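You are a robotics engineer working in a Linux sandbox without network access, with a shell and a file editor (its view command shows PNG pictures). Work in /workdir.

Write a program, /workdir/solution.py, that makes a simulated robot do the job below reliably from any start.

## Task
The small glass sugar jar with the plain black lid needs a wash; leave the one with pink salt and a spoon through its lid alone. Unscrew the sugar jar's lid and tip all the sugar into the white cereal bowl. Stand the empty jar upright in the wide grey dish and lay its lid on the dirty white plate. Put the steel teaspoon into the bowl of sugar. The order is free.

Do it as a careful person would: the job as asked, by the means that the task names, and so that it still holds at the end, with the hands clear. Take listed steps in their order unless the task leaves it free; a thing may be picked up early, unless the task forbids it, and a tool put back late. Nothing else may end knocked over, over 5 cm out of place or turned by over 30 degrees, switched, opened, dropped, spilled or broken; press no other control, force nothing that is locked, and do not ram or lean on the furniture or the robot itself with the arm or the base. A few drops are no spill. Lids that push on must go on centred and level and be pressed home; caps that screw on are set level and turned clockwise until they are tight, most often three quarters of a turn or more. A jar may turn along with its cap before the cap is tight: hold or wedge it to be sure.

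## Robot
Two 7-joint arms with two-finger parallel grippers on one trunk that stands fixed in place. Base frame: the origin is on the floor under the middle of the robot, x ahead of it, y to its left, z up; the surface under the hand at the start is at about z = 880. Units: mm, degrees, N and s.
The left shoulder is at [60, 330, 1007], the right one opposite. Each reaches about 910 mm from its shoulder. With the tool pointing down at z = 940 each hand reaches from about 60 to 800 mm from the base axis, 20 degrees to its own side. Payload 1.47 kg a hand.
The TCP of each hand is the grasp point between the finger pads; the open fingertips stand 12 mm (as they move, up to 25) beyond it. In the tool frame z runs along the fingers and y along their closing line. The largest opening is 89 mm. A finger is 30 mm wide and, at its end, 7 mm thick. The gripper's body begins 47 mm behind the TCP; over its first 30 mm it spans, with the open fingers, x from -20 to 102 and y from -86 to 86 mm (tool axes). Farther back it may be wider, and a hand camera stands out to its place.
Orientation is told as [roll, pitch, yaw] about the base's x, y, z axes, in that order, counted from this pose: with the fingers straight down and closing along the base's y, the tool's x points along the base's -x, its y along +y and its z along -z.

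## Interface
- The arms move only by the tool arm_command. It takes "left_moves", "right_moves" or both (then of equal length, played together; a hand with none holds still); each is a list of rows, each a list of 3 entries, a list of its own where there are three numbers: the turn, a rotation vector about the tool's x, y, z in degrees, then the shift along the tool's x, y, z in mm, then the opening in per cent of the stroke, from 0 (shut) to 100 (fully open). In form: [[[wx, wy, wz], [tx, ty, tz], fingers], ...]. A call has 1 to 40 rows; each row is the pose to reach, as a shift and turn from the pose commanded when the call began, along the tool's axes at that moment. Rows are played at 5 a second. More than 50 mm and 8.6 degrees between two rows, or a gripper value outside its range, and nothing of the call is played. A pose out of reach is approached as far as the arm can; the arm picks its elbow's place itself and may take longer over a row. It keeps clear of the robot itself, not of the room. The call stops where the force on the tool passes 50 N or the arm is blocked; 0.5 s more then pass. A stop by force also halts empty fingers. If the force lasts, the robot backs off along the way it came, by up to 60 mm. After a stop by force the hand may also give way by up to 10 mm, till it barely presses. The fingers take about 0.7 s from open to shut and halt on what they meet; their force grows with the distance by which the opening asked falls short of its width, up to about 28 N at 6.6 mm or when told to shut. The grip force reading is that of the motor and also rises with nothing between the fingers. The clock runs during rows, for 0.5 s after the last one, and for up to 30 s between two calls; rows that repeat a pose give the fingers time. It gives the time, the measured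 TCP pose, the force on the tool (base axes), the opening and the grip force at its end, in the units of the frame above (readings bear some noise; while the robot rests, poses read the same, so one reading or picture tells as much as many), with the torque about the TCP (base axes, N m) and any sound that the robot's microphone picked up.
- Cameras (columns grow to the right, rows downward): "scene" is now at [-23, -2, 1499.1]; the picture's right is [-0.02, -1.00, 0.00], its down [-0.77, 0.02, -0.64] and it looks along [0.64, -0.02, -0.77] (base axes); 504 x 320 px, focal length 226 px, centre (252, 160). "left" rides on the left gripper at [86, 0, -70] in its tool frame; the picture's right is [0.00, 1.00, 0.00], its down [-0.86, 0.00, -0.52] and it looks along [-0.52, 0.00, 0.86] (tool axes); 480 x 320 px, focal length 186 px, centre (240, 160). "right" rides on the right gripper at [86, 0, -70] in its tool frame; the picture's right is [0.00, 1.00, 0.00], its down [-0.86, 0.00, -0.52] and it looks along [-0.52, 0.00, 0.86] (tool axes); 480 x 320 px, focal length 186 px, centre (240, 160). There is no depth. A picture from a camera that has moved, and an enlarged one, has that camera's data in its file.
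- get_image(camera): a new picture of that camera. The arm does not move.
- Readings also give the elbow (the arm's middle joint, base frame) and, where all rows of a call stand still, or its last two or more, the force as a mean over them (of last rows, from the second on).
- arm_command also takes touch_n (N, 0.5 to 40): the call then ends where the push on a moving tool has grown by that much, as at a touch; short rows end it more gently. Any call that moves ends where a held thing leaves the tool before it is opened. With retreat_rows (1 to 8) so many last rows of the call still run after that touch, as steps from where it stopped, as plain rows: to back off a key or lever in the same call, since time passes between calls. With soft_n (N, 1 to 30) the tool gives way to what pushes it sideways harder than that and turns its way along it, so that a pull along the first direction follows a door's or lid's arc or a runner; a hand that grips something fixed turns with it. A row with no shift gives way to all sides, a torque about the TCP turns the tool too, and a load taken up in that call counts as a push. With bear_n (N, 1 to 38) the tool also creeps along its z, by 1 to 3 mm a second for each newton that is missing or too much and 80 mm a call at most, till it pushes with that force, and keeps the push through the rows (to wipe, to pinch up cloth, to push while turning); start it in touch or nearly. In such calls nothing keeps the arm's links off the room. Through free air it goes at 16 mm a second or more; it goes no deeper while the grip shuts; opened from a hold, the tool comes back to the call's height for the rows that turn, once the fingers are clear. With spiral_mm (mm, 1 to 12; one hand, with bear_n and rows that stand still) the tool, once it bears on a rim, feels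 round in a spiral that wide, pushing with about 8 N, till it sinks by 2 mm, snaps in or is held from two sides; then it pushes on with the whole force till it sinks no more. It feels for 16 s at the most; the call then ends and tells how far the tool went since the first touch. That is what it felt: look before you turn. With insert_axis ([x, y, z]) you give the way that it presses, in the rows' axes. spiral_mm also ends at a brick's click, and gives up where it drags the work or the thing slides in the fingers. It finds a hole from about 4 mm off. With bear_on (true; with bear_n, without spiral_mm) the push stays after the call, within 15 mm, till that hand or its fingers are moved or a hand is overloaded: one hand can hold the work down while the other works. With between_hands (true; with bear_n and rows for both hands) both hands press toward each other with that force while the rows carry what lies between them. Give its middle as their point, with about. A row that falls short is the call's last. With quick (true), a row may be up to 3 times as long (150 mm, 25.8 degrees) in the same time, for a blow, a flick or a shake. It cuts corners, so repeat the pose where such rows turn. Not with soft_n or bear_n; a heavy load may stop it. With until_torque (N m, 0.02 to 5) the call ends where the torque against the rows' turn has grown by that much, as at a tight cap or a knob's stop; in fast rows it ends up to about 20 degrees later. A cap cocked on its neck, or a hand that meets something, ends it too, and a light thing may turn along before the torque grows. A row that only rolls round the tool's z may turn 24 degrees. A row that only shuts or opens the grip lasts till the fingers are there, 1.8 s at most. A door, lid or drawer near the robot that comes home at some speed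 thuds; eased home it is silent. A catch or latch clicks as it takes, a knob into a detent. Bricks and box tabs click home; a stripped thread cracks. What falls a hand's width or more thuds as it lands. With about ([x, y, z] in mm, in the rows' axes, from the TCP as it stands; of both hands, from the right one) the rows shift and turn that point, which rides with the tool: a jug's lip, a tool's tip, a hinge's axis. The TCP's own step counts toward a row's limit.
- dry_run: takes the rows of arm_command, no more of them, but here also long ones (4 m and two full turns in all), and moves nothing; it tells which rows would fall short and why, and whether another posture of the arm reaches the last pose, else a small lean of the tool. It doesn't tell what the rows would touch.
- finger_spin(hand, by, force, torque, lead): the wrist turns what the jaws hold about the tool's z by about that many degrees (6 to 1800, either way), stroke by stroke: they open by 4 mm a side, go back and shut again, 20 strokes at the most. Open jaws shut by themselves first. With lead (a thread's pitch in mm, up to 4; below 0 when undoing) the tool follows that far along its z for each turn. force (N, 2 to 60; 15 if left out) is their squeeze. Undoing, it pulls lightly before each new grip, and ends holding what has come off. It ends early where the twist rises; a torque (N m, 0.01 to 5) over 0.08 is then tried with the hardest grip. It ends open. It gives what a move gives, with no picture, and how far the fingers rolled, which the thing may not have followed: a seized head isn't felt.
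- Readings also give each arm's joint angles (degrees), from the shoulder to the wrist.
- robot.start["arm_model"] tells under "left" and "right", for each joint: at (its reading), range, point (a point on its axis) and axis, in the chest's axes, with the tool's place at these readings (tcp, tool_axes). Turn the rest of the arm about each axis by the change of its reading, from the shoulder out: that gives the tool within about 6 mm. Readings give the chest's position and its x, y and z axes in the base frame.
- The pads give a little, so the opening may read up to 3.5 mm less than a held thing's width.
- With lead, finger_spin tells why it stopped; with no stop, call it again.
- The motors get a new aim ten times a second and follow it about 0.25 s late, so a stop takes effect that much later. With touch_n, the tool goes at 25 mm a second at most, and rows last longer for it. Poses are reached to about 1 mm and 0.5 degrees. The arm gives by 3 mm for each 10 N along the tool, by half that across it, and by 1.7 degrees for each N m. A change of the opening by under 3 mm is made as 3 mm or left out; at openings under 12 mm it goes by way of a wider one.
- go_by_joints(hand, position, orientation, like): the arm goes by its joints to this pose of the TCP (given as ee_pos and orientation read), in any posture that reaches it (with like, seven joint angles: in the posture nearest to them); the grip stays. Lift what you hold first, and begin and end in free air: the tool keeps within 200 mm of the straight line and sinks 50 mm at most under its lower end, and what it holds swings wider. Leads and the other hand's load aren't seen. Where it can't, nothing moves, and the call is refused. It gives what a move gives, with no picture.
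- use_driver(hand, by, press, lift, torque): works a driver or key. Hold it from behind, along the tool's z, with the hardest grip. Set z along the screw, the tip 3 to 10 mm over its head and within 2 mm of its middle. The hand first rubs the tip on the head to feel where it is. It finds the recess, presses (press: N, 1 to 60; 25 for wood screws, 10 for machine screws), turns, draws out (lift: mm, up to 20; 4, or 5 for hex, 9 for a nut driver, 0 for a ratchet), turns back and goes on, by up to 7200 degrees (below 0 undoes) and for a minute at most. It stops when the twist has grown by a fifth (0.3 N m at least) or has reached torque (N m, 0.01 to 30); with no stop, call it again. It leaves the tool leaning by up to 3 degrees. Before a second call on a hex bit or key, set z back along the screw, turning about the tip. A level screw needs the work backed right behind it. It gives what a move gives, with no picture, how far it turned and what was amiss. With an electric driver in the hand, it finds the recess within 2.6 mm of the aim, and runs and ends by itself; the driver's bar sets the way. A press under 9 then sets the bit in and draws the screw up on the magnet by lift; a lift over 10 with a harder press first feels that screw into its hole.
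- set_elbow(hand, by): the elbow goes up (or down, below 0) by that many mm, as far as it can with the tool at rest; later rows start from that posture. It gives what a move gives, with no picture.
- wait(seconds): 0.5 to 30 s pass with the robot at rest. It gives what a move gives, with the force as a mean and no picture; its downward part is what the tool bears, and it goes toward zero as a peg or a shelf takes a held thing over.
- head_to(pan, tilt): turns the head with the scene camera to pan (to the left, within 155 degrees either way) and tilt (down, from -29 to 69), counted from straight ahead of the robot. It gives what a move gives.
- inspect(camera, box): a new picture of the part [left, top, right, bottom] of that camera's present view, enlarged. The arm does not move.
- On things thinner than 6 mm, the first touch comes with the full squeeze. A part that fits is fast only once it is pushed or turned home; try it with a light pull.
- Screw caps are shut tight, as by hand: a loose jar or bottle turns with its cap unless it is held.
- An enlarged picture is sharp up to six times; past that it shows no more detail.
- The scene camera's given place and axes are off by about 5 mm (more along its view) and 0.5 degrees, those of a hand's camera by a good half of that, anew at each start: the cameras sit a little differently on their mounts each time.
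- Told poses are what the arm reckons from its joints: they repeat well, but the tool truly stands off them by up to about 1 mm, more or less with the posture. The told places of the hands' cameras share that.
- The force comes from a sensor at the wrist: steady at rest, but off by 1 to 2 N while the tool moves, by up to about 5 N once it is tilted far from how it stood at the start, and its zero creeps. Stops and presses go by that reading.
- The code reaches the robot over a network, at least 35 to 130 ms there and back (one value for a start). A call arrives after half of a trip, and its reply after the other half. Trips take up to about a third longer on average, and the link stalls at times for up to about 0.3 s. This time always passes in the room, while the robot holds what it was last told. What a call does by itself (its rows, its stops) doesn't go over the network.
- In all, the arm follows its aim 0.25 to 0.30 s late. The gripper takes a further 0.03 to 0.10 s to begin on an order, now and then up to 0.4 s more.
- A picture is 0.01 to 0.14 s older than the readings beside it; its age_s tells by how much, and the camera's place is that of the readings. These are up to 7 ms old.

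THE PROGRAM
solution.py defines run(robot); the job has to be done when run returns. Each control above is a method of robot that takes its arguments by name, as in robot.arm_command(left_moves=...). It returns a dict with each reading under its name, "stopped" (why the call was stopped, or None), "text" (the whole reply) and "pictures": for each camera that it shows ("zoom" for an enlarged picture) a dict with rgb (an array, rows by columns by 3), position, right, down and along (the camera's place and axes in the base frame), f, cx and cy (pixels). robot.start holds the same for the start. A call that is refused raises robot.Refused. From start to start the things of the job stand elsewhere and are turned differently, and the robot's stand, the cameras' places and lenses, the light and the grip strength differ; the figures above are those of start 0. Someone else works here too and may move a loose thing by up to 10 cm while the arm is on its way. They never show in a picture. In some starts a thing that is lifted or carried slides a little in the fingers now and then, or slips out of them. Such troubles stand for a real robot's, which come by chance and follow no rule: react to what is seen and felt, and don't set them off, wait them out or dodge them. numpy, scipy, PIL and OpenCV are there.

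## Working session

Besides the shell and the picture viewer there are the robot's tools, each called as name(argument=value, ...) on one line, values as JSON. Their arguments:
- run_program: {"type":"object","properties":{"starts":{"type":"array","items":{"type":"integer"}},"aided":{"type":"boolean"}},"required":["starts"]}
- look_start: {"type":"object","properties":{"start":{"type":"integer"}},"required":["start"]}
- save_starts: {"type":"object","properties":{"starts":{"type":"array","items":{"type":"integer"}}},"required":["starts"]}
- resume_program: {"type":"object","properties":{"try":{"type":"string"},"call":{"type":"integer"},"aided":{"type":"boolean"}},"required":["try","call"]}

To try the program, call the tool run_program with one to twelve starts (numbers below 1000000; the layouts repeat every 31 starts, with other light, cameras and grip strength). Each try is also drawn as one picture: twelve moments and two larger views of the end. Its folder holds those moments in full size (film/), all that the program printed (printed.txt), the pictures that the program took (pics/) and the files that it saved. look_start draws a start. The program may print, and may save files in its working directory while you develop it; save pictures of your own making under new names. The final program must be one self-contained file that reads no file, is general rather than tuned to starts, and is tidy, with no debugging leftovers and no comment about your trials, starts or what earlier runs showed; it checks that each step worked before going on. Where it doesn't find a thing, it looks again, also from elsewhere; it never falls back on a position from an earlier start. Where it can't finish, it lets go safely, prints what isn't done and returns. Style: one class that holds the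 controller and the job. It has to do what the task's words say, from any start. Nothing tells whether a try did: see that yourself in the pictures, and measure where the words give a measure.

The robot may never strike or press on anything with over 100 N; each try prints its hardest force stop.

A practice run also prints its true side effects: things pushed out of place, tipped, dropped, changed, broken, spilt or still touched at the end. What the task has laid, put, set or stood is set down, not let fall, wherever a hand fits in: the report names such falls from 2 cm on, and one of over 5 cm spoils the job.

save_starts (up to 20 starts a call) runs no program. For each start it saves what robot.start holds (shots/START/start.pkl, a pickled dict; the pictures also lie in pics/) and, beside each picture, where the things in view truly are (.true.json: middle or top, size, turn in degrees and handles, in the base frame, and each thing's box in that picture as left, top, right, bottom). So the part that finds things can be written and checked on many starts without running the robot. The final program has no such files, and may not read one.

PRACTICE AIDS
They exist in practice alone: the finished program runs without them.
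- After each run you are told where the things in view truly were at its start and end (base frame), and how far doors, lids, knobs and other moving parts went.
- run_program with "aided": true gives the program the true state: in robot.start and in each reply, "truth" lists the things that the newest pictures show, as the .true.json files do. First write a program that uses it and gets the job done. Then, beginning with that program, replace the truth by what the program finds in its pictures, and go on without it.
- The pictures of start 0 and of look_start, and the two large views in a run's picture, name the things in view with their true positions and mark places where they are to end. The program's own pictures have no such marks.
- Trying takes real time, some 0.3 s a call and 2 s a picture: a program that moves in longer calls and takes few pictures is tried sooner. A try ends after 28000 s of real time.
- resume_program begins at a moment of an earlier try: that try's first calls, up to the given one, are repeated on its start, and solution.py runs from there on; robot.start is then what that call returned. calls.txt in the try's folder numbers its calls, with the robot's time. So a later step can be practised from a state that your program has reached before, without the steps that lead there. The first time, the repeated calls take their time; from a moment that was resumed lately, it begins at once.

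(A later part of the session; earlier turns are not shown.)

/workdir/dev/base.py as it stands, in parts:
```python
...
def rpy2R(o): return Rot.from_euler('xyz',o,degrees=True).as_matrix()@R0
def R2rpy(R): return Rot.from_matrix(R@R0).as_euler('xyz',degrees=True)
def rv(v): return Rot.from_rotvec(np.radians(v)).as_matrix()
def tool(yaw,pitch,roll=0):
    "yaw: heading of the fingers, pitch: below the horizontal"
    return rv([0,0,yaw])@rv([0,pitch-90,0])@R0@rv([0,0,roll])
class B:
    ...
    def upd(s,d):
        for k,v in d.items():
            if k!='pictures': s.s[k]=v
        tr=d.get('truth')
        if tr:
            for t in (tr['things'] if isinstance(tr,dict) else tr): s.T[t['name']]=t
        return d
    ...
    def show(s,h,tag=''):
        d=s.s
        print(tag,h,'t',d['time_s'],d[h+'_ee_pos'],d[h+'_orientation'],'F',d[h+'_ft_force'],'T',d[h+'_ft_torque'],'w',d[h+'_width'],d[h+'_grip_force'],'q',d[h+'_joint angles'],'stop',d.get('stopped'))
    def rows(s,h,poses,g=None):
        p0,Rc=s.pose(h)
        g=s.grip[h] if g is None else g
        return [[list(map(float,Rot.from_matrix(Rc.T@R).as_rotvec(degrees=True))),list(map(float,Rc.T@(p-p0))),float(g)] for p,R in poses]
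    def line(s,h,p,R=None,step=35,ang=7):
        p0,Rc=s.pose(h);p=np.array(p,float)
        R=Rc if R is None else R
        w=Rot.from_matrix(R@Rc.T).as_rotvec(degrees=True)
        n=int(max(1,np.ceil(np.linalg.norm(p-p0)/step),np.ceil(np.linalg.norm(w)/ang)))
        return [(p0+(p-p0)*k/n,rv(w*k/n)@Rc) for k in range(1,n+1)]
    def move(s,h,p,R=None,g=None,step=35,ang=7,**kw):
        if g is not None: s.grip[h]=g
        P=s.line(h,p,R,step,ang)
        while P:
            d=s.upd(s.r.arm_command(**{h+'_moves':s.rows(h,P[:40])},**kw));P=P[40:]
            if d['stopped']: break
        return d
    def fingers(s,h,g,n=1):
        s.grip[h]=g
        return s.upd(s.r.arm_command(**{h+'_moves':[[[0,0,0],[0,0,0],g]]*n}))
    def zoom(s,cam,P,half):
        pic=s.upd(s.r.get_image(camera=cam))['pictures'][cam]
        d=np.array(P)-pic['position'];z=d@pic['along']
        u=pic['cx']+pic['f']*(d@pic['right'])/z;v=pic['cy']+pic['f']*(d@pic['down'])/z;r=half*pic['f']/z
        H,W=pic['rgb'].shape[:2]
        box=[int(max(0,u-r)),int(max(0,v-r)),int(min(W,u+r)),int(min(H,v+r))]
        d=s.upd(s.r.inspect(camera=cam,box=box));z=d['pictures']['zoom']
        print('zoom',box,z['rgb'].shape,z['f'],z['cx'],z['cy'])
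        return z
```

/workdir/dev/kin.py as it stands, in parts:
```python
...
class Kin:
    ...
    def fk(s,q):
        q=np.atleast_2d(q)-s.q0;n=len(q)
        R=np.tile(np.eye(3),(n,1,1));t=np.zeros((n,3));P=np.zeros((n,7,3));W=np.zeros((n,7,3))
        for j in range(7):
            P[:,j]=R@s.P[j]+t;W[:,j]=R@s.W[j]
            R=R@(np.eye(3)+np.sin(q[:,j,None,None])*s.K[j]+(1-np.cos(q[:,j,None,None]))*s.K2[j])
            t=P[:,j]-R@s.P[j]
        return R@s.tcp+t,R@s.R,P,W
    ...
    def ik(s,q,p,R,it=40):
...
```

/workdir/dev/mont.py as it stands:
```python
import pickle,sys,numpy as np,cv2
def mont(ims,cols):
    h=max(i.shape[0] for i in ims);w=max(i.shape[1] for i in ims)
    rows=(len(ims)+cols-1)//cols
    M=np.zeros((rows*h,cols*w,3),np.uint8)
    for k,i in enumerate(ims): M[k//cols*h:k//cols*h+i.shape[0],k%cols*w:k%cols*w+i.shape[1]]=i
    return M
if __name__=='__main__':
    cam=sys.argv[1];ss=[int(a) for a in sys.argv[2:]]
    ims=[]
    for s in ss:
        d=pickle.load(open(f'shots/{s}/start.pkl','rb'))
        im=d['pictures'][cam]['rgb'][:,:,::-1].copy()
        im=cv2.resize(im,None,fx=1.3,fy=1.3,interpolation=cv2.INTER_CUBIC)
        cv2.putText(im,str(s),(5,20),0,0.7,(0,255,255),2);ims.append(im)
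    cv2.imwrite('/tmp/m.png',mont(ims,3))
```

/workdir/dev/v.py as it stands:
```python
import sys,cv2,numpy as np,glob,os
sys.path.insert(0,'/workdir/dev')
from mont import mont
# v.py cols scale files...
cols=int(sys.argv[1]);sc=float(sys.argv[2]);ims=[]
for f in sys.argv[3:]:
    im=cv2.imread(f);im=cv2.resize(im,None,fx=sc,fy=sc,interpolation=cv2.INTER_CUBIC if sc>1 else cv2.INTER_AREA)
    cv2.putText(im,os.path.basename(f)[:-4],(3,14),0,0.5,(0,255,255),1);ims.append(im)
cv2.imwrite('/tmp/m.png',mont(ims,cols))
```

View /tmp/m.png

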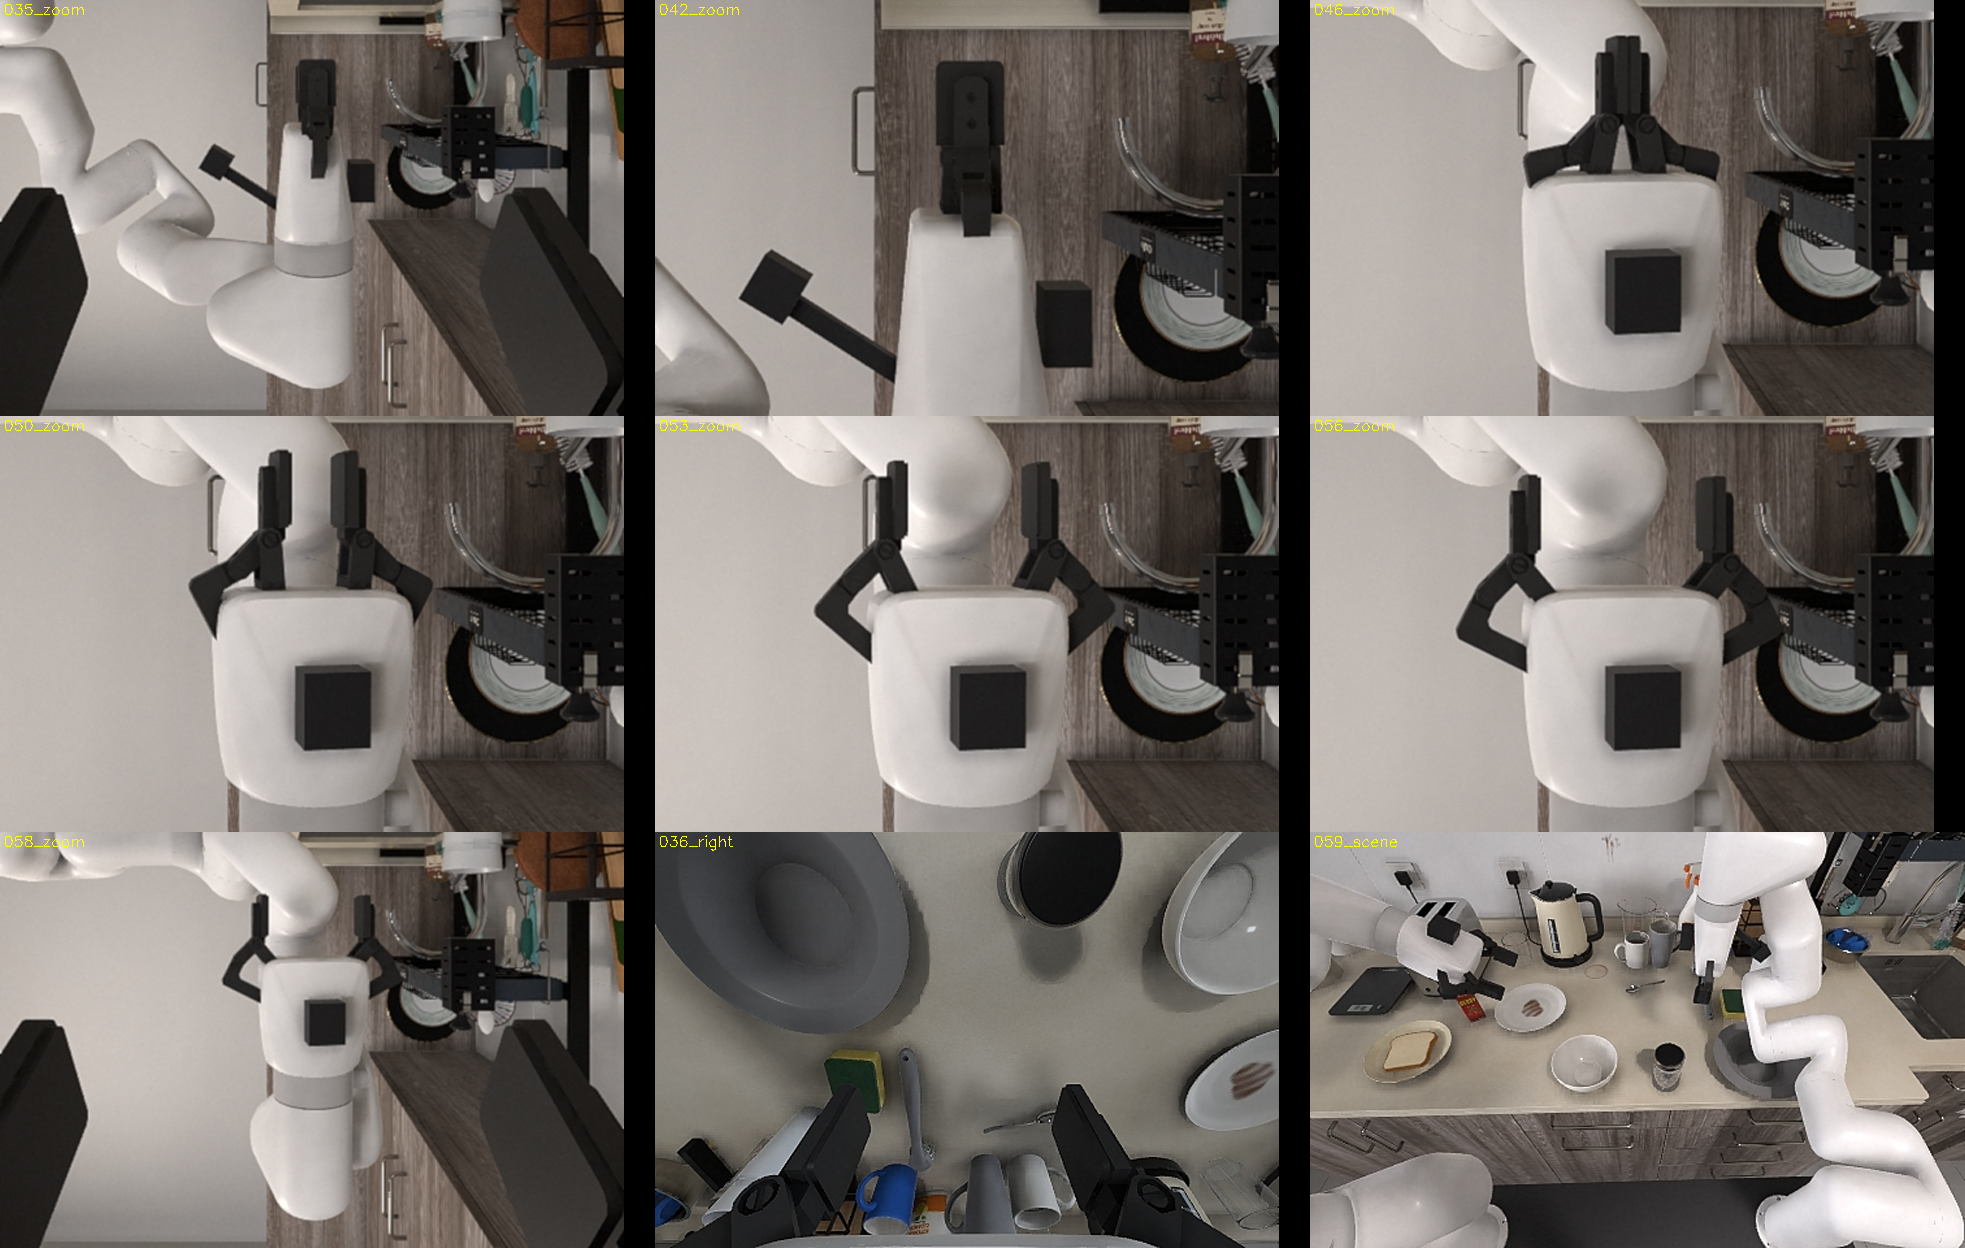

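```bash
cd /workdir; cat > dev/rect.py <<'E'
import json,cv2,numpy as np,sys
sys.path.insert(0,'dev')
from base import *
def load(f):
    p={k:(np.array(v) if isinstance(v,list) else v) for k,v in json.load(open(f+'.json')).items()};p['rgb']=cv2.imread(f+'.png')[:,:,::-1];return p
def proj(p,X):
    d=X-p['position'];z=d@p['along'];return np.stack([p['cx']+p['f']*(d@p['right'])/z,p['cy']+p['f']*(d@p['down'])/z],-1)
if __name__=='__main__':
    out=[]
    for f,p,o,ax,ext,s in [('042',[450.9,-149.8,1099.9],[-.1,.3,0],0,(130,30,150),3),('035',[450,-149.6,1099.8],[-.1,.3,.1],0,(170,30,330),1.5),('050',[449.6,-150.4,1100.3],[-.1,0,80.6],1,(100,30,150),3),('056',[449.6,-150.4,1100.3],[-.1,0,80.6],1,(100,30,150),3)]:
        pic=load(f'runs/004_start0/pics/{f}_zoom');R=rpy2R(o)
        a=np.arange(-ext[0],ext[0],1/s);z=np.arange(ext[1],-ext[2],-1/s)
        X=np.array(p)+a[None,:,None]*R[:,ax]+z[:,None,None]*R[:,2]
        uv=proj(pic,X).astype(np.float32)-.5
        im=cv2.remap(pic['rgb'][:,:,::-1],uv[...,0],uv[...,1],cv2.INTER_CUBIC);im=(255*(im/255.)**.6).astype(np.uint8)
        st=20 if s==3 else 40
        for v in range(-160,170,st):
            x=int((v+ext[0])*s);cv2.line(im,(x,0),(x,2000),(0,200,255),1);cv2.putText(im,str(v),(x+1,10),0,.35,(0,0,255),1)
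        for v in range(0,-340,-st):
            y=int((ext[1]-v)*s);cv2.line(im,(0,y),(2000,y),(0,200,255),1);cv2.putText(im,str(v),(0,y-2),0,.35,(0,0,255),1)
        out.append(im[:540])
    a=np.hstack(out[:2]);b=np.hstack(out[2:]);b=np.pad(b,((0,0),(0,a.shape[1]-b.shape[1]),(0,0)))
    cv2.imwrite('/tmp/m.png',np.vstack([a,b]))
E
python3 dev/rect.py
cat > dev/cmp.py <<'E'
import sys,pickle;sys.path.insert(0,'dev')
from base import *;from kin import *
np.set_printoptions(precision=1,suppress=True,linewidth=200)
st=pickle.load(open('shots/0/start.pkl','rb'));K={h:Kin(st,h) for h in('left','right')}
for h,q0,a,t,b,q1,el in pickle.load(open('runs/004_start0/log.pkl','rb')):
    k=K[h];q=np.radians([q0])
    pa,Ra,_,_=k.fk(q);pb,Rb,P,_=k.fk(np.radians([q1]));w=Rot.from_matrix(Rb[0]@Ra[0].T).as_rotvec(degrees=True)
    for i in np.linspace(0,1,30): q,e=k.ik(q,pa+(pb-pa)*i,(rv(w*i)@Ra[0])[None],2)
    print(h[0],np.array(q1),'mine-real',np.degrees(q[0])-q1,'fkerr',pb[0]-b[0],'elb',P[0,3]-el)
E
python3 dev/cmp.py
```

```text
l [  46.2  -30.2  -12.8   91.6   -7.3  117.8 -148.3] mine-real [ 0.2 -0.  -0.1 -0.  -0.   0.   0.1] fkerr [ 0.1  0.3 -0.2] elb [-0.   0.6 -0.3]
l [  44.9  -37.6  -21.4   94.7  -14.9  120.  -159.9] mine-real [-0.1  0.   0.   0.   0.  -0.  -0. ] fkerr [-0.1  0.  -0.1] elb [ 0.3  0.5 -0. ]
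l [  60.   -47.4  -33.1   91.7  -29.9  126.5 -162.7] mine-real [-14.3   6.1   1.4   1.2   6.   -5.1  -9.4] fkerr [ 0.4  0.4 -0.6] elb [-0.2  0.4 -0.5]
r [  41.1  -19.2   -9.4  100.1   -3.1   98.9 -148.2] mine-real [ 0.2 -0.  -0.1 -0.  -0.   0.   0. ] fkerr [ 0.2 -0.3  0.3] elb [-0.3  0.3 -0.3]
r [  37.8  -13.2  -16.8  108.3   -3.8   84.4 -158.2] mine-real [ 0.2 -0.  -0.2 -0.  -0.   0.   0. ] fkerr [-0.1 -0.3  0.6] elb [-0.   0.1 -0.1]
r [  37.8  -13.4  -16.7  108.6   -3.9   84.3 -158. ] mine-real [ 0. -0. -0. -0. -0.  0.  0.] fkerr [-0.1 -0.3  0.1] elb [ 0.1 -0.6 -0.5]
r [  37.8  -13.5  -16.6  108.5   -3.9   84.5 -158. ] mine-real [ 0. -0. -0. -0. -0.  0.  0.] fkerr [ 0. -0. -0.] elb [-0.2  0.2 -0.5]
r [  29.9  -16.   -15.4  111.    -4.1   84.4 -119.6] mine-real [ 0.4 -0.  -0.3 -0.  -0.1  0.   0.1] fkerr [0.  0.2 0.2] elb [ 0.  -0.3 -0.4]
r [ 21.4 -17.2 -14.  112.   -4.2  84.7 -81.5] mine-real [ 0.4 -0.  -0.3 -0.  -0.1  0.   0.1] fkerr [-0.2 -0.1  0.3] elb [-0.   0.4 -0.1]
r [  31.   -24.    -7.7  123.7  -12.4   63.6 -105.2] mine-real [ 0.3 -0.  -0.2 -0.  -0.1  0.   0.1] fkerr [-0.1 -0.1 -0. ] elb [ 0.1  0.2 -0.1]
r [  42.2  -23.8  -10.7  131.4  -15.6   38.9 -136.8] mine-real [ 0.1 -0.  -0.1 -0.  -0.   0.   0. ] fkerr [-0.4  0.2  0.1] elb [-0.1 -0.2 -0.2]
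r [  85.1  -20.2  -47.   129.3  -19.5   20.7 -175.6] mine-real [ 3.6 -1.3 -3.2 -0.2 -4.4  0.6  3.5] fkerr [ 0.4 -0.4  0.5] elb [-0.7  0.2  0.3]
r [  94.3  -14.   -57.9  131.6  -25.2    0.2 -168.9] mine-real [-1.2  0.3  1.5  0.2  2.8 -0.2 -2.3] fkerr [-0.2  0.2 -0.5] elb [-0.3  0.6 -0. ]
r [ 140.9   -6.  -103.1  131.7  -12.5  -21.1 -176.4] mine-real [ 1.4  0.8 -2.6 -0.2 -4.  -0.   4.3] fkerr [-0.4  0.1  0.2] elb [ 0.2 -0.3  0.1]
r [ 172.    -7.5 -134.2  130.5  -12.4  -28.3 -176.4] mine-real [ 0.1  0.5 -1.7 -0.1 -3.8  0.3  4.3] fkerr [0.1 0.3 0.4] elb [ 0.  -0.  -0.4]
r [ 163.6  -13.7 -122.6  129.7   -7.1  -31.4 -146.1] mine-real [ 2.9  0.9 -3.8 -0.1 -2.2 -0.1  2.9] fkerr [ 0.4 -0.5 -0.2] elb [ 0.5  0.1 -0.2]
r [ 161.5  -20.4 -115.1  128.5    3.8  -35.3 -120.9] mine-real [-1.  -0.8  1.6 -0.   1.3 -0.1 -1.9] fkerr [ 0.5 -0.3  0.6] elb [-0.3  0.  -0.2]
r [ 161.1  -30.3 -106.5  126.2   16.7  -41.5 -100.9] mine-real [ 0.   0.1 -0.1  0.  -0.1  0.   0.1] fkerr [ 0.3 -0.2 -0.4] elb [ 0.2 -0.5 -0.6]
r [ 175.6  -18.1 -130.8  127.4    0.5  -39.1 -174.4] mine-real [-3.5  0.   1.7  0.4 -1.7  0.4  2.3] fkerr [-0.4  0.3 -0.2] elb [ 0.3  0.1 -0.1]
r [ 151.     0.7 -118.7  129.9  -32.5  -17.  -129.7] mine-real [ 3.  -0.1 -2.5  0.3  2.6 -0.1 -2.4] fkerr [ 0.  -0.2 -0.5] elb [ 0.1 -0.2  0.3]
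r [ 111.3  -32.2  -61.2  115.6  -39.4   57.8 -124.8] mine-real [  60.8   20.5  -80.6  -33.  -132.7 -115.6  152.3] fkerr [ 0.2 -0.1  0.4] elb [-0.4  0.   0.3]
r [ 118.3  -25.3  -70.5   99.6  -23.7   89.  -130.1] mine-real [-0.  0.  0.  0.  0. -0. -0.] fkerr [-0.1  0.2  0.3] elb [0.4 0.1 0.4]
r [ 109.1  -30.7  -63.7  103.3  -27.1   91.4 -131.9] mine-real [ 0.5 -0.5 -0.1 -0.  -0.4  0.2  0.4] fkerr [-0.1 -0.4 -0.5] elb [-0.2 -0.2 -0.2]
r [ 169.6  -93.9  -25.2   96.   -86.5  154.7 -175.3] mine-real [-1.9  0.3 -1.9  0.2  2.1 -1.7  3.2] fkerr [ 0.  -0.5 -0.2] elb [-0.3 -0.4  0.3]
```

View /tmp/m.png

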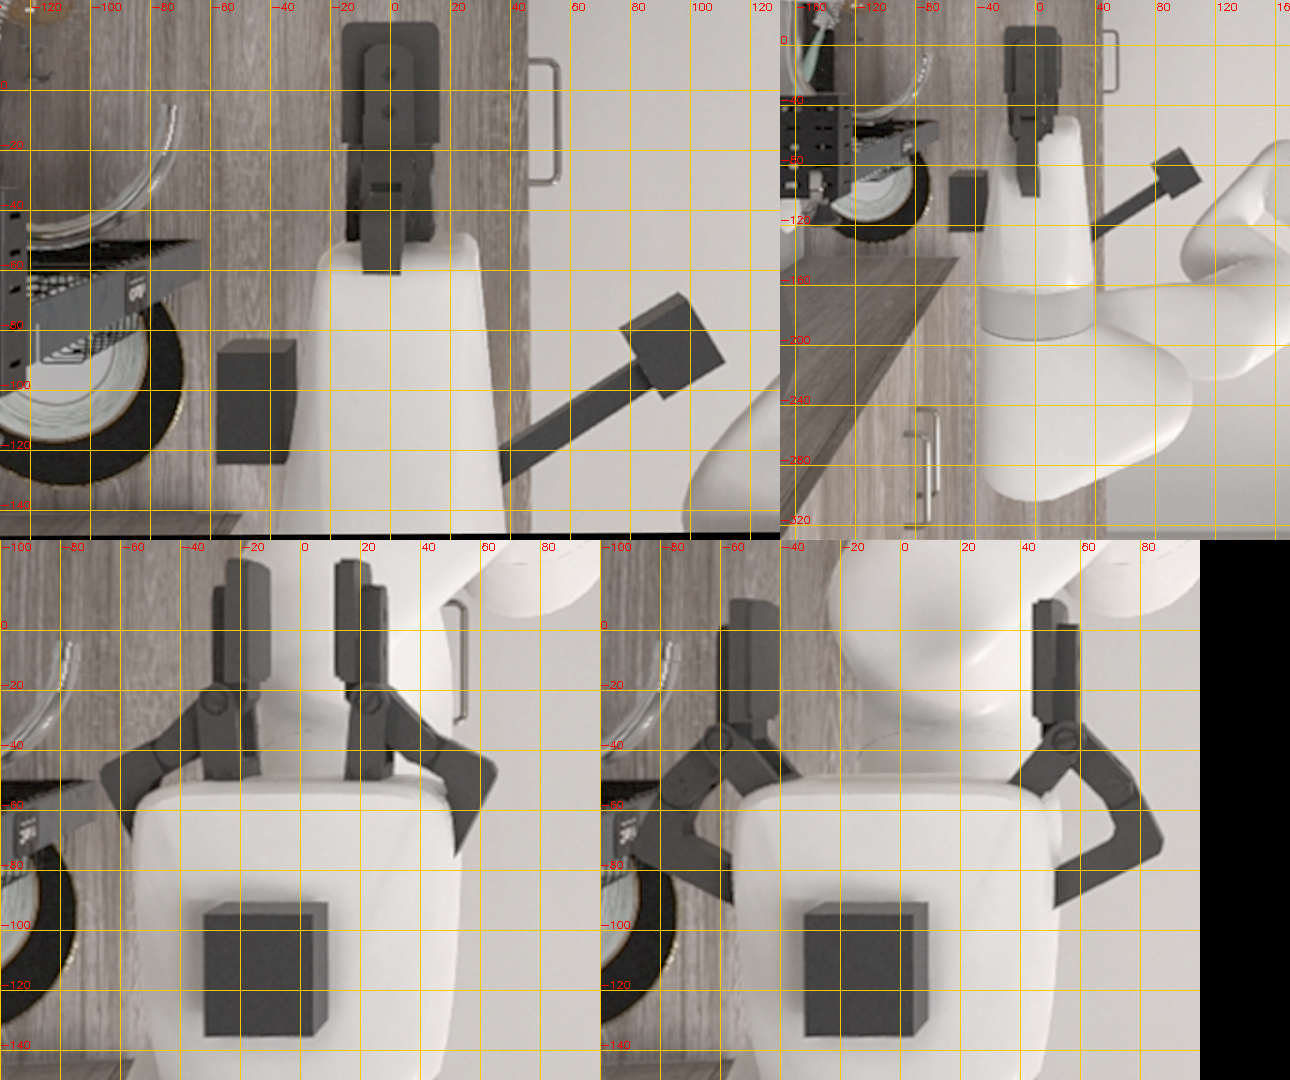

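```bash
cd /workdir; cat > dev/t1.py <<'E'
import sys,pickle;sys.path.insert(0,'dev')
from base import *;from kin import *
np.set_printoptions(precision=0,suppress=True,linewidth=200)
st=pickle.load(open('shots/7/start.pkl','rb'));K={h:Kin(st,h) for h in('left','right')}
rng=np.random.default_rng(0)
def best(h,p,R,n=300):
    k=K[h];q=rng.uniform(k.rng[:,0],k.rng[:,1],(n,7))*.8;q[:,3]=rng.uniform(.8,2.4,n)
    q,e=k.ik(q,np.array(p)[None],R[None],60)
    _,_,P,_=k.fk(q);m=np.degrees(np.minimum(q-k.rng[:,0],k.rng[:,1]-q).min(1))
    ok=(e<1)&(P[:,3,2]>1100)&(P[:,4,2]>950)
    return [(np.degrees(q[i]),round(m[i]),P[i,3],P[i,4]) for i in np.argsort(-m*ok)[:1] if ok[i]]
for J in ([551,94],[351,-84],[294,-153],[677,38]):
  print(J)
  for yaw in range(-60,150,20):
    print(yaw,*best('right',J+[937],tool(yaw,10)))
E
python3 dev/t1.py | sed 's/array//g'
```

```text
[551, 94]
-60
-40 (([ 64.,  52.,  -1.,  71., -74.,  95., -55.]), 66, ([ 178.,  -94., 1145.]), ([ 331.,  198., 1023.]))
-20 (([ 60.,  36.,   1.,  97., -89.,  77., -47.]), 82, ([ 166., -142., 1212.]), ([ 312.,  122., 1031.]))
0 (([104.,  42., -59., 112., -93.,  33., -32.]), 69, ([  53., -108., 1205.]), ([ 319.,   54., 1043.]))
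20 (([  87.,   27.,  -42.,  119., -140.,   37.,  -10.]), 35, ([ 104., -166., 1252.]), ([ 339.,    3., 1053.]))
40
60 (([  3.,  24.,  34., 120., 143.,  39.,  12.]), 32, ([ 215., -294., 1258.]), ([ 422.,  -97., 1053.]))
80 (([-26.,  47.,  65., 112.,  94.,  27.,  29.]), 69, ([ 287., -386., 1191.]), ([ 475., -128., 1045.]))
100 (([20., 35.,  2., 99., 90., 74., 47.]), 82, ([ 259., -257., 1215.]), ([ 537., -146., 1031.]))
120 (([19., 51., -0., 74., 75., 93., 54.]), 67, ([ 306., -246., 1152.]), ([ 615., -141., 1023.]))
140
[351, -84]
-60 (([ 68.,  24.,   4., 115., -51., 108., -30.]), 66, ([ 119., -173., 1253.]), ([ 202.,   98., 1045.]))
-40 (([ 15.,  30.,  67., 130., -75., 119., -23.]), 51, ([ 208., -241., 1250.]), ([ 155.,   42., 1049.]))
-20 (([ -9.,  33.,  91., 148., -91., 116., -28.]), 33, ([ 223., -302., 1254.]), ([ 121.,  -38., 1046.]))
0 (([ 14., -27.,  59., 164., -92.,  52., -28.]), 17, ([ -55., -313., 1281.]), ([ 120., -119., 1046.]))
20 (([  -8.,  -70.,   84.,  163., -156.,   12.,   52.]), 18, ([-204., -241., 1112.]), ([ 110., -108., 1026.]))
40
60 (([ 88., -68., -82., 164., 154.,  13., -48.]), 17, ([ 101., -601., 1123.]), ([ 283., -315., 1030.]))
80 (([ 79., -43., -70., 164.,  86.,  35.,  28.]), 17, ([  73., -522., 1234.]), ([ 276., -306., 1046.]))
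100 (([-90., -32.,  88., 149.,  91., 114.,  28.]), 32, ([ 113., -178., 1258.]), ([ 356., -318., 1046.]))
120 (([ 69.,  34., -71., 131.,  77., 122.,  22.]), 50, ([ 171., -183., 1241.]), ([ 441., -298., 1049.]))
140 (([ 21.,  25., -13., 115.,  53., 111.,  28.]), 66, ([ 222., -282., 1252.]), ([ 505., -260., 1046.]))
[294, -153]
-60 (([ 12.,  31.,  69., 130., -55., 125., -10.]), 51, ([ 212., -248., 1250.]), ([ 168.,   40., 1054.]))
-40 (([ -1.,  49.,  91., 143., -70., 139.,  -7.]), 38, ([ 283., -283., 1199.]), ([ 112.,  -12., 1054.]))
-20 (([ -7.,  73., 102., 160., -90., 156., -16.]), 21, ([ 341., -312., 1105.]), ([  70.,  -94., 1052.]))
0
20
40
60
80 (([-68., -43.,  53., 175.,  91., 117.,  30.]), 6, ([  33., -148., 1241.]), ([ 216., -374., 1045.]))
100 (([ 80.,  62., -99., 155.,  82., 148.,  12.]), 26, ([ 155.,  -87., 1151.]), ([ 319., -382., 1053.]))
120 (([ 73.,  45., -87., 139.,  66., 136.,   6.]), 42, ([ 170., -144., 1212.]), ([ 402., -356., 1054.]))
140 (([ 56.,  28., -60., 126.,  50., 123.,  11.]), 55, ([ 187., -222., 1254.]), ([ 461., -312., 1053.]))
[677, 38]
-60
-40 (([ 50.,  58.,  -1.,  62., -81.,  85., -61.]), 60, ([ 236., -117., 1118.]), ([ 453.,  139., 1016.]))
-20 (([ 49.,  42.,  -4.,  89., -96.,  64., -50.]), 76, ([ 216., -156., 1191.]), ([ 437.,   64., 1028.]))
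0 (([  82.,   49.,  -56.,   98., -108.,   22.,  -22.]), 67, ([ 137.,  -97., 1176.]), ([ 446.,   10., 1049.]))
20 (([  29.,   30.,    5.,  105., -157.,   37.,  -18.]), 18, ([ 224., -233., 1236.]), ([ 469.,  -63., 1051.]))
40 (([ 40.,  30., -13., 106., 160.,  38.,  20.]), 15, ([ 213., -216., 1235.]), ([ 483.,  -90., 1050.]))
60 (([-21.,  50.,  58.,  98., 112.,  20.,  17.]), 63, ([ 303., -376., 1173.]), ([ 542., -150., 1051.]))
80 (([11., 41.,  7., 90., 97., 61., 49.]), 77, ([ 286., -280., 1194.]), ([ 580., -183., 1029.]))
100 (([10., 56.,  4., 65., 79., 82., 60.]), 62, ([ 328., -281., 1127.]), ([ 653., -206., 1017.]))
120
140
```

```bash
cd /workdir; cat >> dev/base.py <<'E'
def up(yaw,pitch,roll=0): return tool(yaw,pitch,180+roll)
def gj(b,K,h,p,R,like=None):
    k=K[h]
    if like is None:
        rng=np.random.default_rng(0);n=200
        q=rng.uniform(k.rng[:,0],k.rng[:,1],(n,7))*.5;q[:,3]=rng.uniform(.8,2.4,n)
        q,e=k.ik(q,np.array(p)[None],R[None],60)
        _,_,P,_=k.fk(q);c=np.abs(q[:,[0,2,4,6]]).sum(1)+np.abs(q[:,2])+100*(e>1)
        like=np.degrees(q[np.argmin(c)])
    try:
        d=b.upd(b.r.go_by_joints(hand=h,position=list(map(float,p)),orientation=list(map(float,R2rpy(R))),like=list(map(float,like))));b.show(h,'GJ')
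    except b.r.Refused as e: print('refused',e)
def txt(d): return {k:v for k,v in d.items() if not k.startswith(('left_','right_','chest','head','truth','pictures','text'))}
def th(b,*ns):
    for n in ns: t=b.T[n];print('   ',n,t['centre'],'yaw',t.get('yaw'),'tilt',t.get('tilt'),t.get('foot_top_z'))
E
cat > dev/e3.py <<'E'
def run(robot):
    b=B(robot);K={h:Kin(robot.start,h) for h in('left','right')}
    J=np.array(b.T['sugar jar']['centre']);J[2]=880
    gj(b,K,'left',[350,400,1200],up(20,90))
    R=up(41,10);G=J+[0,0,56]-3*R[:,2]
    gj(b,K,'right',G-100*R[:,2]+[0,0,100],R)
    b.move('right',G-80*R[:,2],R);b.show('right')
    b.upd(robot.get_image(camera='right'))
    b.move('right',G,R,step=20);b.show('right')
    b.fingers('right',0);b.show('right')
    b.upd(robot.get_image(camera='right'))
    gj(b,K,'left',J+[0,0,230],up(41-60,90))
    b.upd(robot.get_image(camera='left'))
    for a in (-150,-120,-90,-60,0,60,90):
        print(a,robot.dry_run(left_moves=b.rows('left',[(J+[0,0,230],up(41+a,90)),(J+[0,0,110],up(41+a,90))]))['text'])
    b.move('left',J+[0,0,111],up(41-60,90),step=20);b.show('left');b.show('right')
    b.zoom('scene',J+[0,0,120],150);th(b,'sugar jar','sugar jar lid')
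    for s in range(5):
        b.fingers('left',0);b.show('left','shut');b.show('right')
        for a in (-50,-30,0,30,60):
            d=b.move('left',J+[0,0,111],up(41+a,90),ang=10.1);b.show('left',a)
        b.show('right')
        b.zoom('scene',J+[0,0,120],150);th(b,'sugar jar','sugar jar lid')
        d=b.move('left',J+[0,0,114],up(41+60,90));b.show('left','pull');b.show('right')
        d=b.move('left',J+[0,0,111],up(41+60,90))
        b.fingers('left',100)
        b.move('left',J+[0,0,111],up(41-60,90),ang=20)
E
cat dev/base.py dev/kin.py dev/e3.py > solution.py
```

```text
(no output)
```

run_program(starts=[7], aided=true)

```text
start 7: the program crashed; ended at 61 s after 57 calls; force stops 0; side effects: sugar jar is still touched; sugar jar/cap is still touched; picture: runs/005_start7/film.png
truly, at the start (base frame, mm): sugar jar middle [551.0, 94.0, 932.0], turned 50.0 degrees; cereal bowl middle [458.0, 313.0, 914.0], turned 42.0 degrees; pasta bowl middle [470.0, -270.0, 902.0], turned -90.0 degrees; sugar jar lid middle [551.0, 94.0, 981.0], turned 50.0 degrees; lunch plate middle [725.0, 236.0, 890.0], turned 0.0 degrees; teaspoon middle [717.0, -32.0, 887.0], turned 157.0 degrees; sponge middle [650.0, -255.0, 896.0]
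truly, at the end (base frame, mm): sugar jar middle [550.0, 94.0, 933.0], turned 68.0 degrees; cereal bowl middle [458.0, 313.0, 914.0], turned 42.0 degrees; pasta bowl middle [470.0, -270.0, 902.0], turned -90.0 degrees; sugar jar lid middle [550.0, 95.0, 983.0], turned -45.0 degrees; lunch plate middle [725.0, 236.0, 890.0], turned 0.0 degrees; teaspoon middle [717.0, -32.0, 887.0], turned 157.0 degrees; tea drawer middle [569.0, 150.0, 754.0], slid to 0.0 (shut 0.0, open 420.0); kettle switch middle [843.0, 212.0, 918.0], turned to 0.0 degrees (shut 0.0, open 14.0); mug middle [872.0, 40.0, 927.0], turned 105.0 degrees; dish brush middle [725.0, -178.0, 900.0], turned 1.0 degrees; latte mug middle [875.0, -75.0, 947.0], turned -75.0 degrees; sponge middle [650.0, -255.0, 896.0]; lid middle [630.0, 488.0, 996.0], turned -60.0 degrees; juice box middle [630.0, 488.0, 939.0], turned -60.0 degrees; kettle middle [940.0, 236.0, 994.0], turned -90.0 degrees; kettle base middle [940.0, 268.0, 891.0], turned -90.0 degrees
truly, parts that move: tea drawer slides from 0 (shut) to 420 (open) mm: 0 at the start, 0 to 0 on the way, 0 at the end; kettle switch turns from 0 (shut) to 14 (open) degrees: 0 at the start, 0 to 0 on the way, 0 at the end; kettle lid turns from 0 (shut) to 82 (open) degrees: -0 at the start, -0 to -0 on the way, -0 at the end
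7, -1.1, 70.8, 15.2] stop None
-30 left t 48.9 [551.7, 94.0, 990.8] [0.0, 0.0, -167.0] F [0.0, -2.8, 2.2] T [0.04, 0.09, -0.28] w 66.0 27.8 q [23.8, 13.7, 2.0, 95.8, -0.5, 70.4, 39.0] stop None
0 left t 50.1 [551.0, 94.9, 990.2] [0.1, 0.3, -139.7] F [0.6, -1.3, 0.9] T [0.01, 0.03, -0.69] w 67.7 27.7 q [25.9, 13.4, -0.3, 96.5, -0.1, 69.9, 66.0] stop None
30 left t 52.3 [550.5, 94.6, 990.6] [-0.3, -0.2, -109.8] F [-1.5, 1.1, -1.0] T [0.03, 0.09, -1.0] w 67.7 27.8 q [28.1, 13.7, -2.9, 95.9, 0.9, 70.7, 95.2] stop None
60 left t 53.7 [550.3, 92.5, 991.0] [-0.1, 0.1, -78.9] F [-3.1, 0.2, 0.3] T [0.01, 0.11, -0.97] w 67.7 27.8 q [30.7, 13.8, -5.5, 95.8, 1.4, 70.7, 126.0] stop None
 right t 53.7 [549.1, 92.2, 935.9] [-0.1, 79.6, -137.3] F [3.1, 0.5, -1.0] T [0.06, 0.1, 0.81] w 64.4 24.9 q [93.6, 77.6, -77.4, 124.3, -8.3, -69.4, 75.3] stop None
zoom [161, 91, 260, 191] (320, 504, 3) 805.0 384.8 220.8
    sugar jar [551.0, 93.0, 933.0] yaw 70.0 tilt 0 [880.0, 985.0]
    sugar jar lid [551.0, 93.0, 983.0] yaw -43.0 tilt 0 [973.0, 993.0]
pull left t 54.7 [550.2, 92.9, 992.1] [-0.2, 0.1, -78.8] F [-2.8, -0.9, -2.4] T [0.13, -0.14, -0.93] w 67.7 28.0 q [30.6, 13.8, -5.5, 95.5, 1.4, 71.0, 126.0] stop None
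 right t 54.7 [548.9, 92.6, 937.2] [-0.1, 79.6, -137.5] F [2.6, 1.1, 0.6] T [-0.12, 0.39, 0.74] w 64.4 24.2 q [93.7, 77.4, -77.5, 124.3, -8.4, -69.2, 75.3] stop None
shut left t 60.6 [552.5, 93.4, 994.1] [-0.1, 0.6, 162.1] F [-2.0, -3.3, 2.7] T [-0.13, 0.07, 0.05] w 68.0 27.4 q [20.6, 13.5, 5.8, 95.8, -1.6, 70.3, 8.9] stop None
 right t 60.6 [548.7, 93.0, 935.8] [0.6, 79.7, -138.4] F [0.9, 3.3, -1.2] T [0.01, 0.09, -0.2] w 64.4 24.8 q [95.1, 77.5, -77.4, 125.1, -7.4, -67.1, 75.3] stop None
Traceback (most recent call last):
  File "solution.py", line 122, in run
    d=b.move('left',J+[0,0,111],up(41+a,90),ang=10.1);b.show('left',a)
  File "solution.py", line 40, in move
    d=s.upd(s.r.arm_command(**{h+'_moves':s.rows(h,P[:40])},**kw));P=P[40:]
            ~~~~~~~~~~~~~~~^^^^^^^^^^^^^^^^^^^^^^^^^^^^^^^^^^^^^^
Refused: row 1 steps farther than a row can; nothing moved
```

```bash
cd /workdir; head -48 runs/005_start7/printed.txt | sed 's/ stop None//; s/ q \[.*\]//' | cut -c1-200;  python3 dev/v.py 3 1.1 runs/005_start7/pics/*_zoom.png runs/005_start7/pics/0{0[1-9],1?}_{right,left}.png
```

```text
GJ left t 3.7 [349.9, 400.2, 1199.8] [0.0, 0.0, -159.9] F [0.1, 0.1, 0.2] T [-0.02, 0.01, 0.0] w 88.7 0.0
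GJ right t 10.2 [474.1, 27.1, 1054.4] [-0.8, 80.1, -139.6] F [-0.1, 0.7, -0.3] T [0.03, 0.03, -0.19] w 88.7 0.1
 right t 11.7 [490.0, 40.5, 949.9] [-0.4, 80.1, -139.6] F [0.1, 0.7, 0.0] T [0.0, 0.06, -0.17] w 88.7 0.1
 right t 13.2 [549.1, 91.5, 935.7] [1.4, 79.6, -137.8] F [-0.1, 0.4, -0.1] T [0.02, 0.06, -0.16] w 88.7 0.1
 right t 15.0 [548.8, 91.6, 935.7] [1.6, 79.6, -137.6] F [0.0, 0.3, 0.1] T [0.01, 0.06, -0.15] w 65.6 27.5
GJ left t 16.8 [550.9, 93.4, 1108.8] [-0.1, -0.1, 160.9] F [0.3, 0.0, -0.2] T [-0.02, 0.03, -0.01] w 88.7 0.1
-150 every row is in reach
-120 every row is in reach
-90 every row is in reach
-60 every row is in reach
0 every row is in reach
60 every row is in reach
90 every row is in reach
 left t 19.3 [551.3, 94.1, 992.7] [0.0, 0.2, 161.0] F [0.3, -0.2, 0.2] T [0.01, 0.04, -0.01] w 88.7 0.0
 right t 19.3 [548.6, 91.7, 935.7] [1.6, 79.6, -137.6] F [-0.2, 0.0, 0.4] T [0.0, 0.08, -0.16] w 65.6 28.0
zoom [161, 91, 260, 191] (320, 504, 3) 805.0 384.8 220.8
    sugar jar [551.0, 94.0, 932.0] yaw 50.0 tilt 0 [880.0, 985.0]
    sugar jar lid [551.0, 94.0, 981.0] yaw 50.0 tilt 0 [971.0, 991.0]
shut left t 21.0 [550.8, 94.2, 992.4] [0.3, 0.2, 161.0] F [0.0, -2.1, 0.1] T [-0.06, 0.02, 0.02] w 67.2 28.2
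 right t 21.0 [548.6, 92.2, 935.8] [1.9, 79.5, -137.3] F [-0.2, 1.6, 0.3] T [-0.05, 0.07, -0.17] w 65.6 27.7
-50 left t 21.8 [551.1, 93.8, 992.5] [0.0, -0.2, 169.9] F [-2.6, -0.1, 3.9] T [-0.2, -0.01, -0.61] w 67.2 27.7
-30 left t 23.1 [551.1, 94.3, 992.6] [0.2, 0.2, -167.7] F [-2.4, -0.9, 4.8] T [0.04, 0.07, -0.06] w 67.2 28.0
0 left t 24.3 [551.3, 94.0, 993.0] [0.0, 0.4, -139.1] F [-3.4, 0.5, 7.5] T [-0.04, 0.08, -0.06] w 67.2 28.2
30 left t 25.5 [551.7, 94.1, 993.4] [0.1, -0.2, -109.0] F [-4.5, 0.7, 10.5] T [0.04, 0.0, -0.07] w 67.2 28.5
60 left t 26.7 [551.5, 94.0, 993.6] [0.2, 0.0, -79.2] F [-4.2, 1.1, 14.2] T [0.09, 0.09, -0.09] w 67.2 27.5
 right t 26.7 [549.2, 91.8, 936.0] [1.1, 79.6, -138.0] F [2.4, 1.9, 0.0] T [0.03, 0.16, -0.06] w 65.6 27.5
zoom [161, 91, 260, 191] (320, 504, 3) 805.0 384.8 220.8
    sugar jar [552.0, 94.0, 932.0] yaw 50.0 tilt 0 [880.0, 985.0]
    sugar jar lid [552.0, 94.0, 982.0] yaw 170.0 tilt 0 [972.0, 992.0]
pull left t 27.7 [551.5, 94.0, 993.5] [0.1, -0.1, -78.6] F [-2.0, 0.5, 13.0] T [0.09, -0.14, -0.09] w 67.2 27.5
 right t 27.7 [549.2, 91.8, 936.0] [1.3, 79.6, -137.7] F [2.3, 1.5, 0.0] T [0.0, 0.13, -0.06] w 65.6 27.6
shut left t 33.9 [549.5, 93.9, 981.4] [0.0, -0.5, 160.5] F [1.5, 0.2, 3.7] T [0.0, -0.06, 0.05] w 67.2 27.5
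 right t 33.9 [547.5, 91.8, 935.8] [1.3, 79.6, -137.9] F [-2.8, 0.7, 0.1] T [0.0, 0.08, -0.22] w 65.6 28.3
-50 left t 35.0 [549.2, 94.7, 984.9] [-0.2, -0.3, 170.8] F [3.1, -0.4, -5.0] T [0.04, -0.11, -0.06] w 67.2 27.2
-30 left t 36.2 [551.1, 93.9, 990.1] [-0.1, 0.0, -168.6] F [1.8, -0.6, -11.4] T [0.2, -0.05, -0.03] w 67.2 27.6
0 left t 37.5 [551.2, 92.9, 991.2] [0.1, 0.2, -139.1] F [1.3, -0.5, -12.9] T [0.09, -0.04, -0.05] w 67.2 27.2
30 left t 38.7 [551.0, 94.7, 996.0] [0.3, -0.3, -108.8] F [-0.2, 0.0, -0.3] T [0.0, -0.01, 0.0] w 67.2 27.8
60 left t 39.9 [550.9, 93.9, 989.5] [-0.2, 0.3, -79.1] F [0.0, 0.0, 0.0] T [0.0, 0.0, 0.01] w 66.5 26.4
 right t 39.9 [548.8, 91.8, 935.9] [0.8, 79.7, -138.2] F [0.0, 0.6, -1.3] T [0.01, 0.07, -0.15] w 65.6 27.8
zoom [161, 91, 260, 191] (320, 504, 3) 805.0 384.8 220.8
    sugar jar [551.0, 94.0, 933.0] yaw 50.0 tilt 0 [880.0, 985.0]
    sugar jar lid [552.0, 94.0, 991.0] yaw -67.0 tilt 1 [980.0, 1001.0]
pull left t 40.9 [551.0, 93.6, 995.1] [-0.2, 0.2, -79.2] F [0.1, 0.1, -0.3] T [-0.01, 0.01, 0.0] w 66.5 25.8
 right t 40.9 [548.8, 91.7, 935.9] [0.8, 79.7, -138.2] F [-0.1, 0.4, -1.5] T [0.01, 0.07, -0.15] w 65.6 27.6
shut left t 46.6 [550.8, 93.6, 991.6] [0.0, -0.1, 160.9] F [0.2, -0.4, 0.1] T [-0.01, 0.02, 0.0] w 66.0 28.1
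 right t 46.6 [548.8, 91.9, 935.9] [0.9, 79.7, -138.1] F [-0.3, 1.1, -1.5] T [-0.01, 0.07, -0.17] w 65.6 27.2
-50 left t 47.7 [550.3, 93.2, 991.5] [-0.1, -0.1, 168.6] F [-2.0, 0.2, 2.0] T [0.04, 0.03, -1.25] w 66.5 28.0
-30 left t 48.9 [551.7, 94.0, 990.8] [0.0, 0.0, -167.0] F [0.0, -2.8, 2.2] T [0.04, 0.09, -0.28] w 66.0 27.8[ WARN:0@0.043] global loadsave.cpp:275 findDecoder imread_('runs/005_start7/pics/00[1-9]_left.png'): can't open/read file: check file path/integrity
Traceback (most recent call last):
  File "/workdir/dev/v.py", line 7, in <module>
    im=cv2.imread(f);im=cv2.resize(im,None,fx=sc,fy=sc,interpolation=cv2.INTER_CUBIC if sc>1 else cv2.INTER_AREA)
                        ~~~~~~~~~~^^^^^^^^^^^^^^^^^^^^^^^^^^^^^^^^^^^^^^^^^^^^^^^^^^^^^^^^^^^^^^^^^^^^^^^^^^^^^^^
cv2.error: OpenCV(4.12.0) /io/opencv/modules/imgproc/src/resize.cpp:4208: error: (-215:Assertion failed) !ssize.empty() in function 'resize'
```

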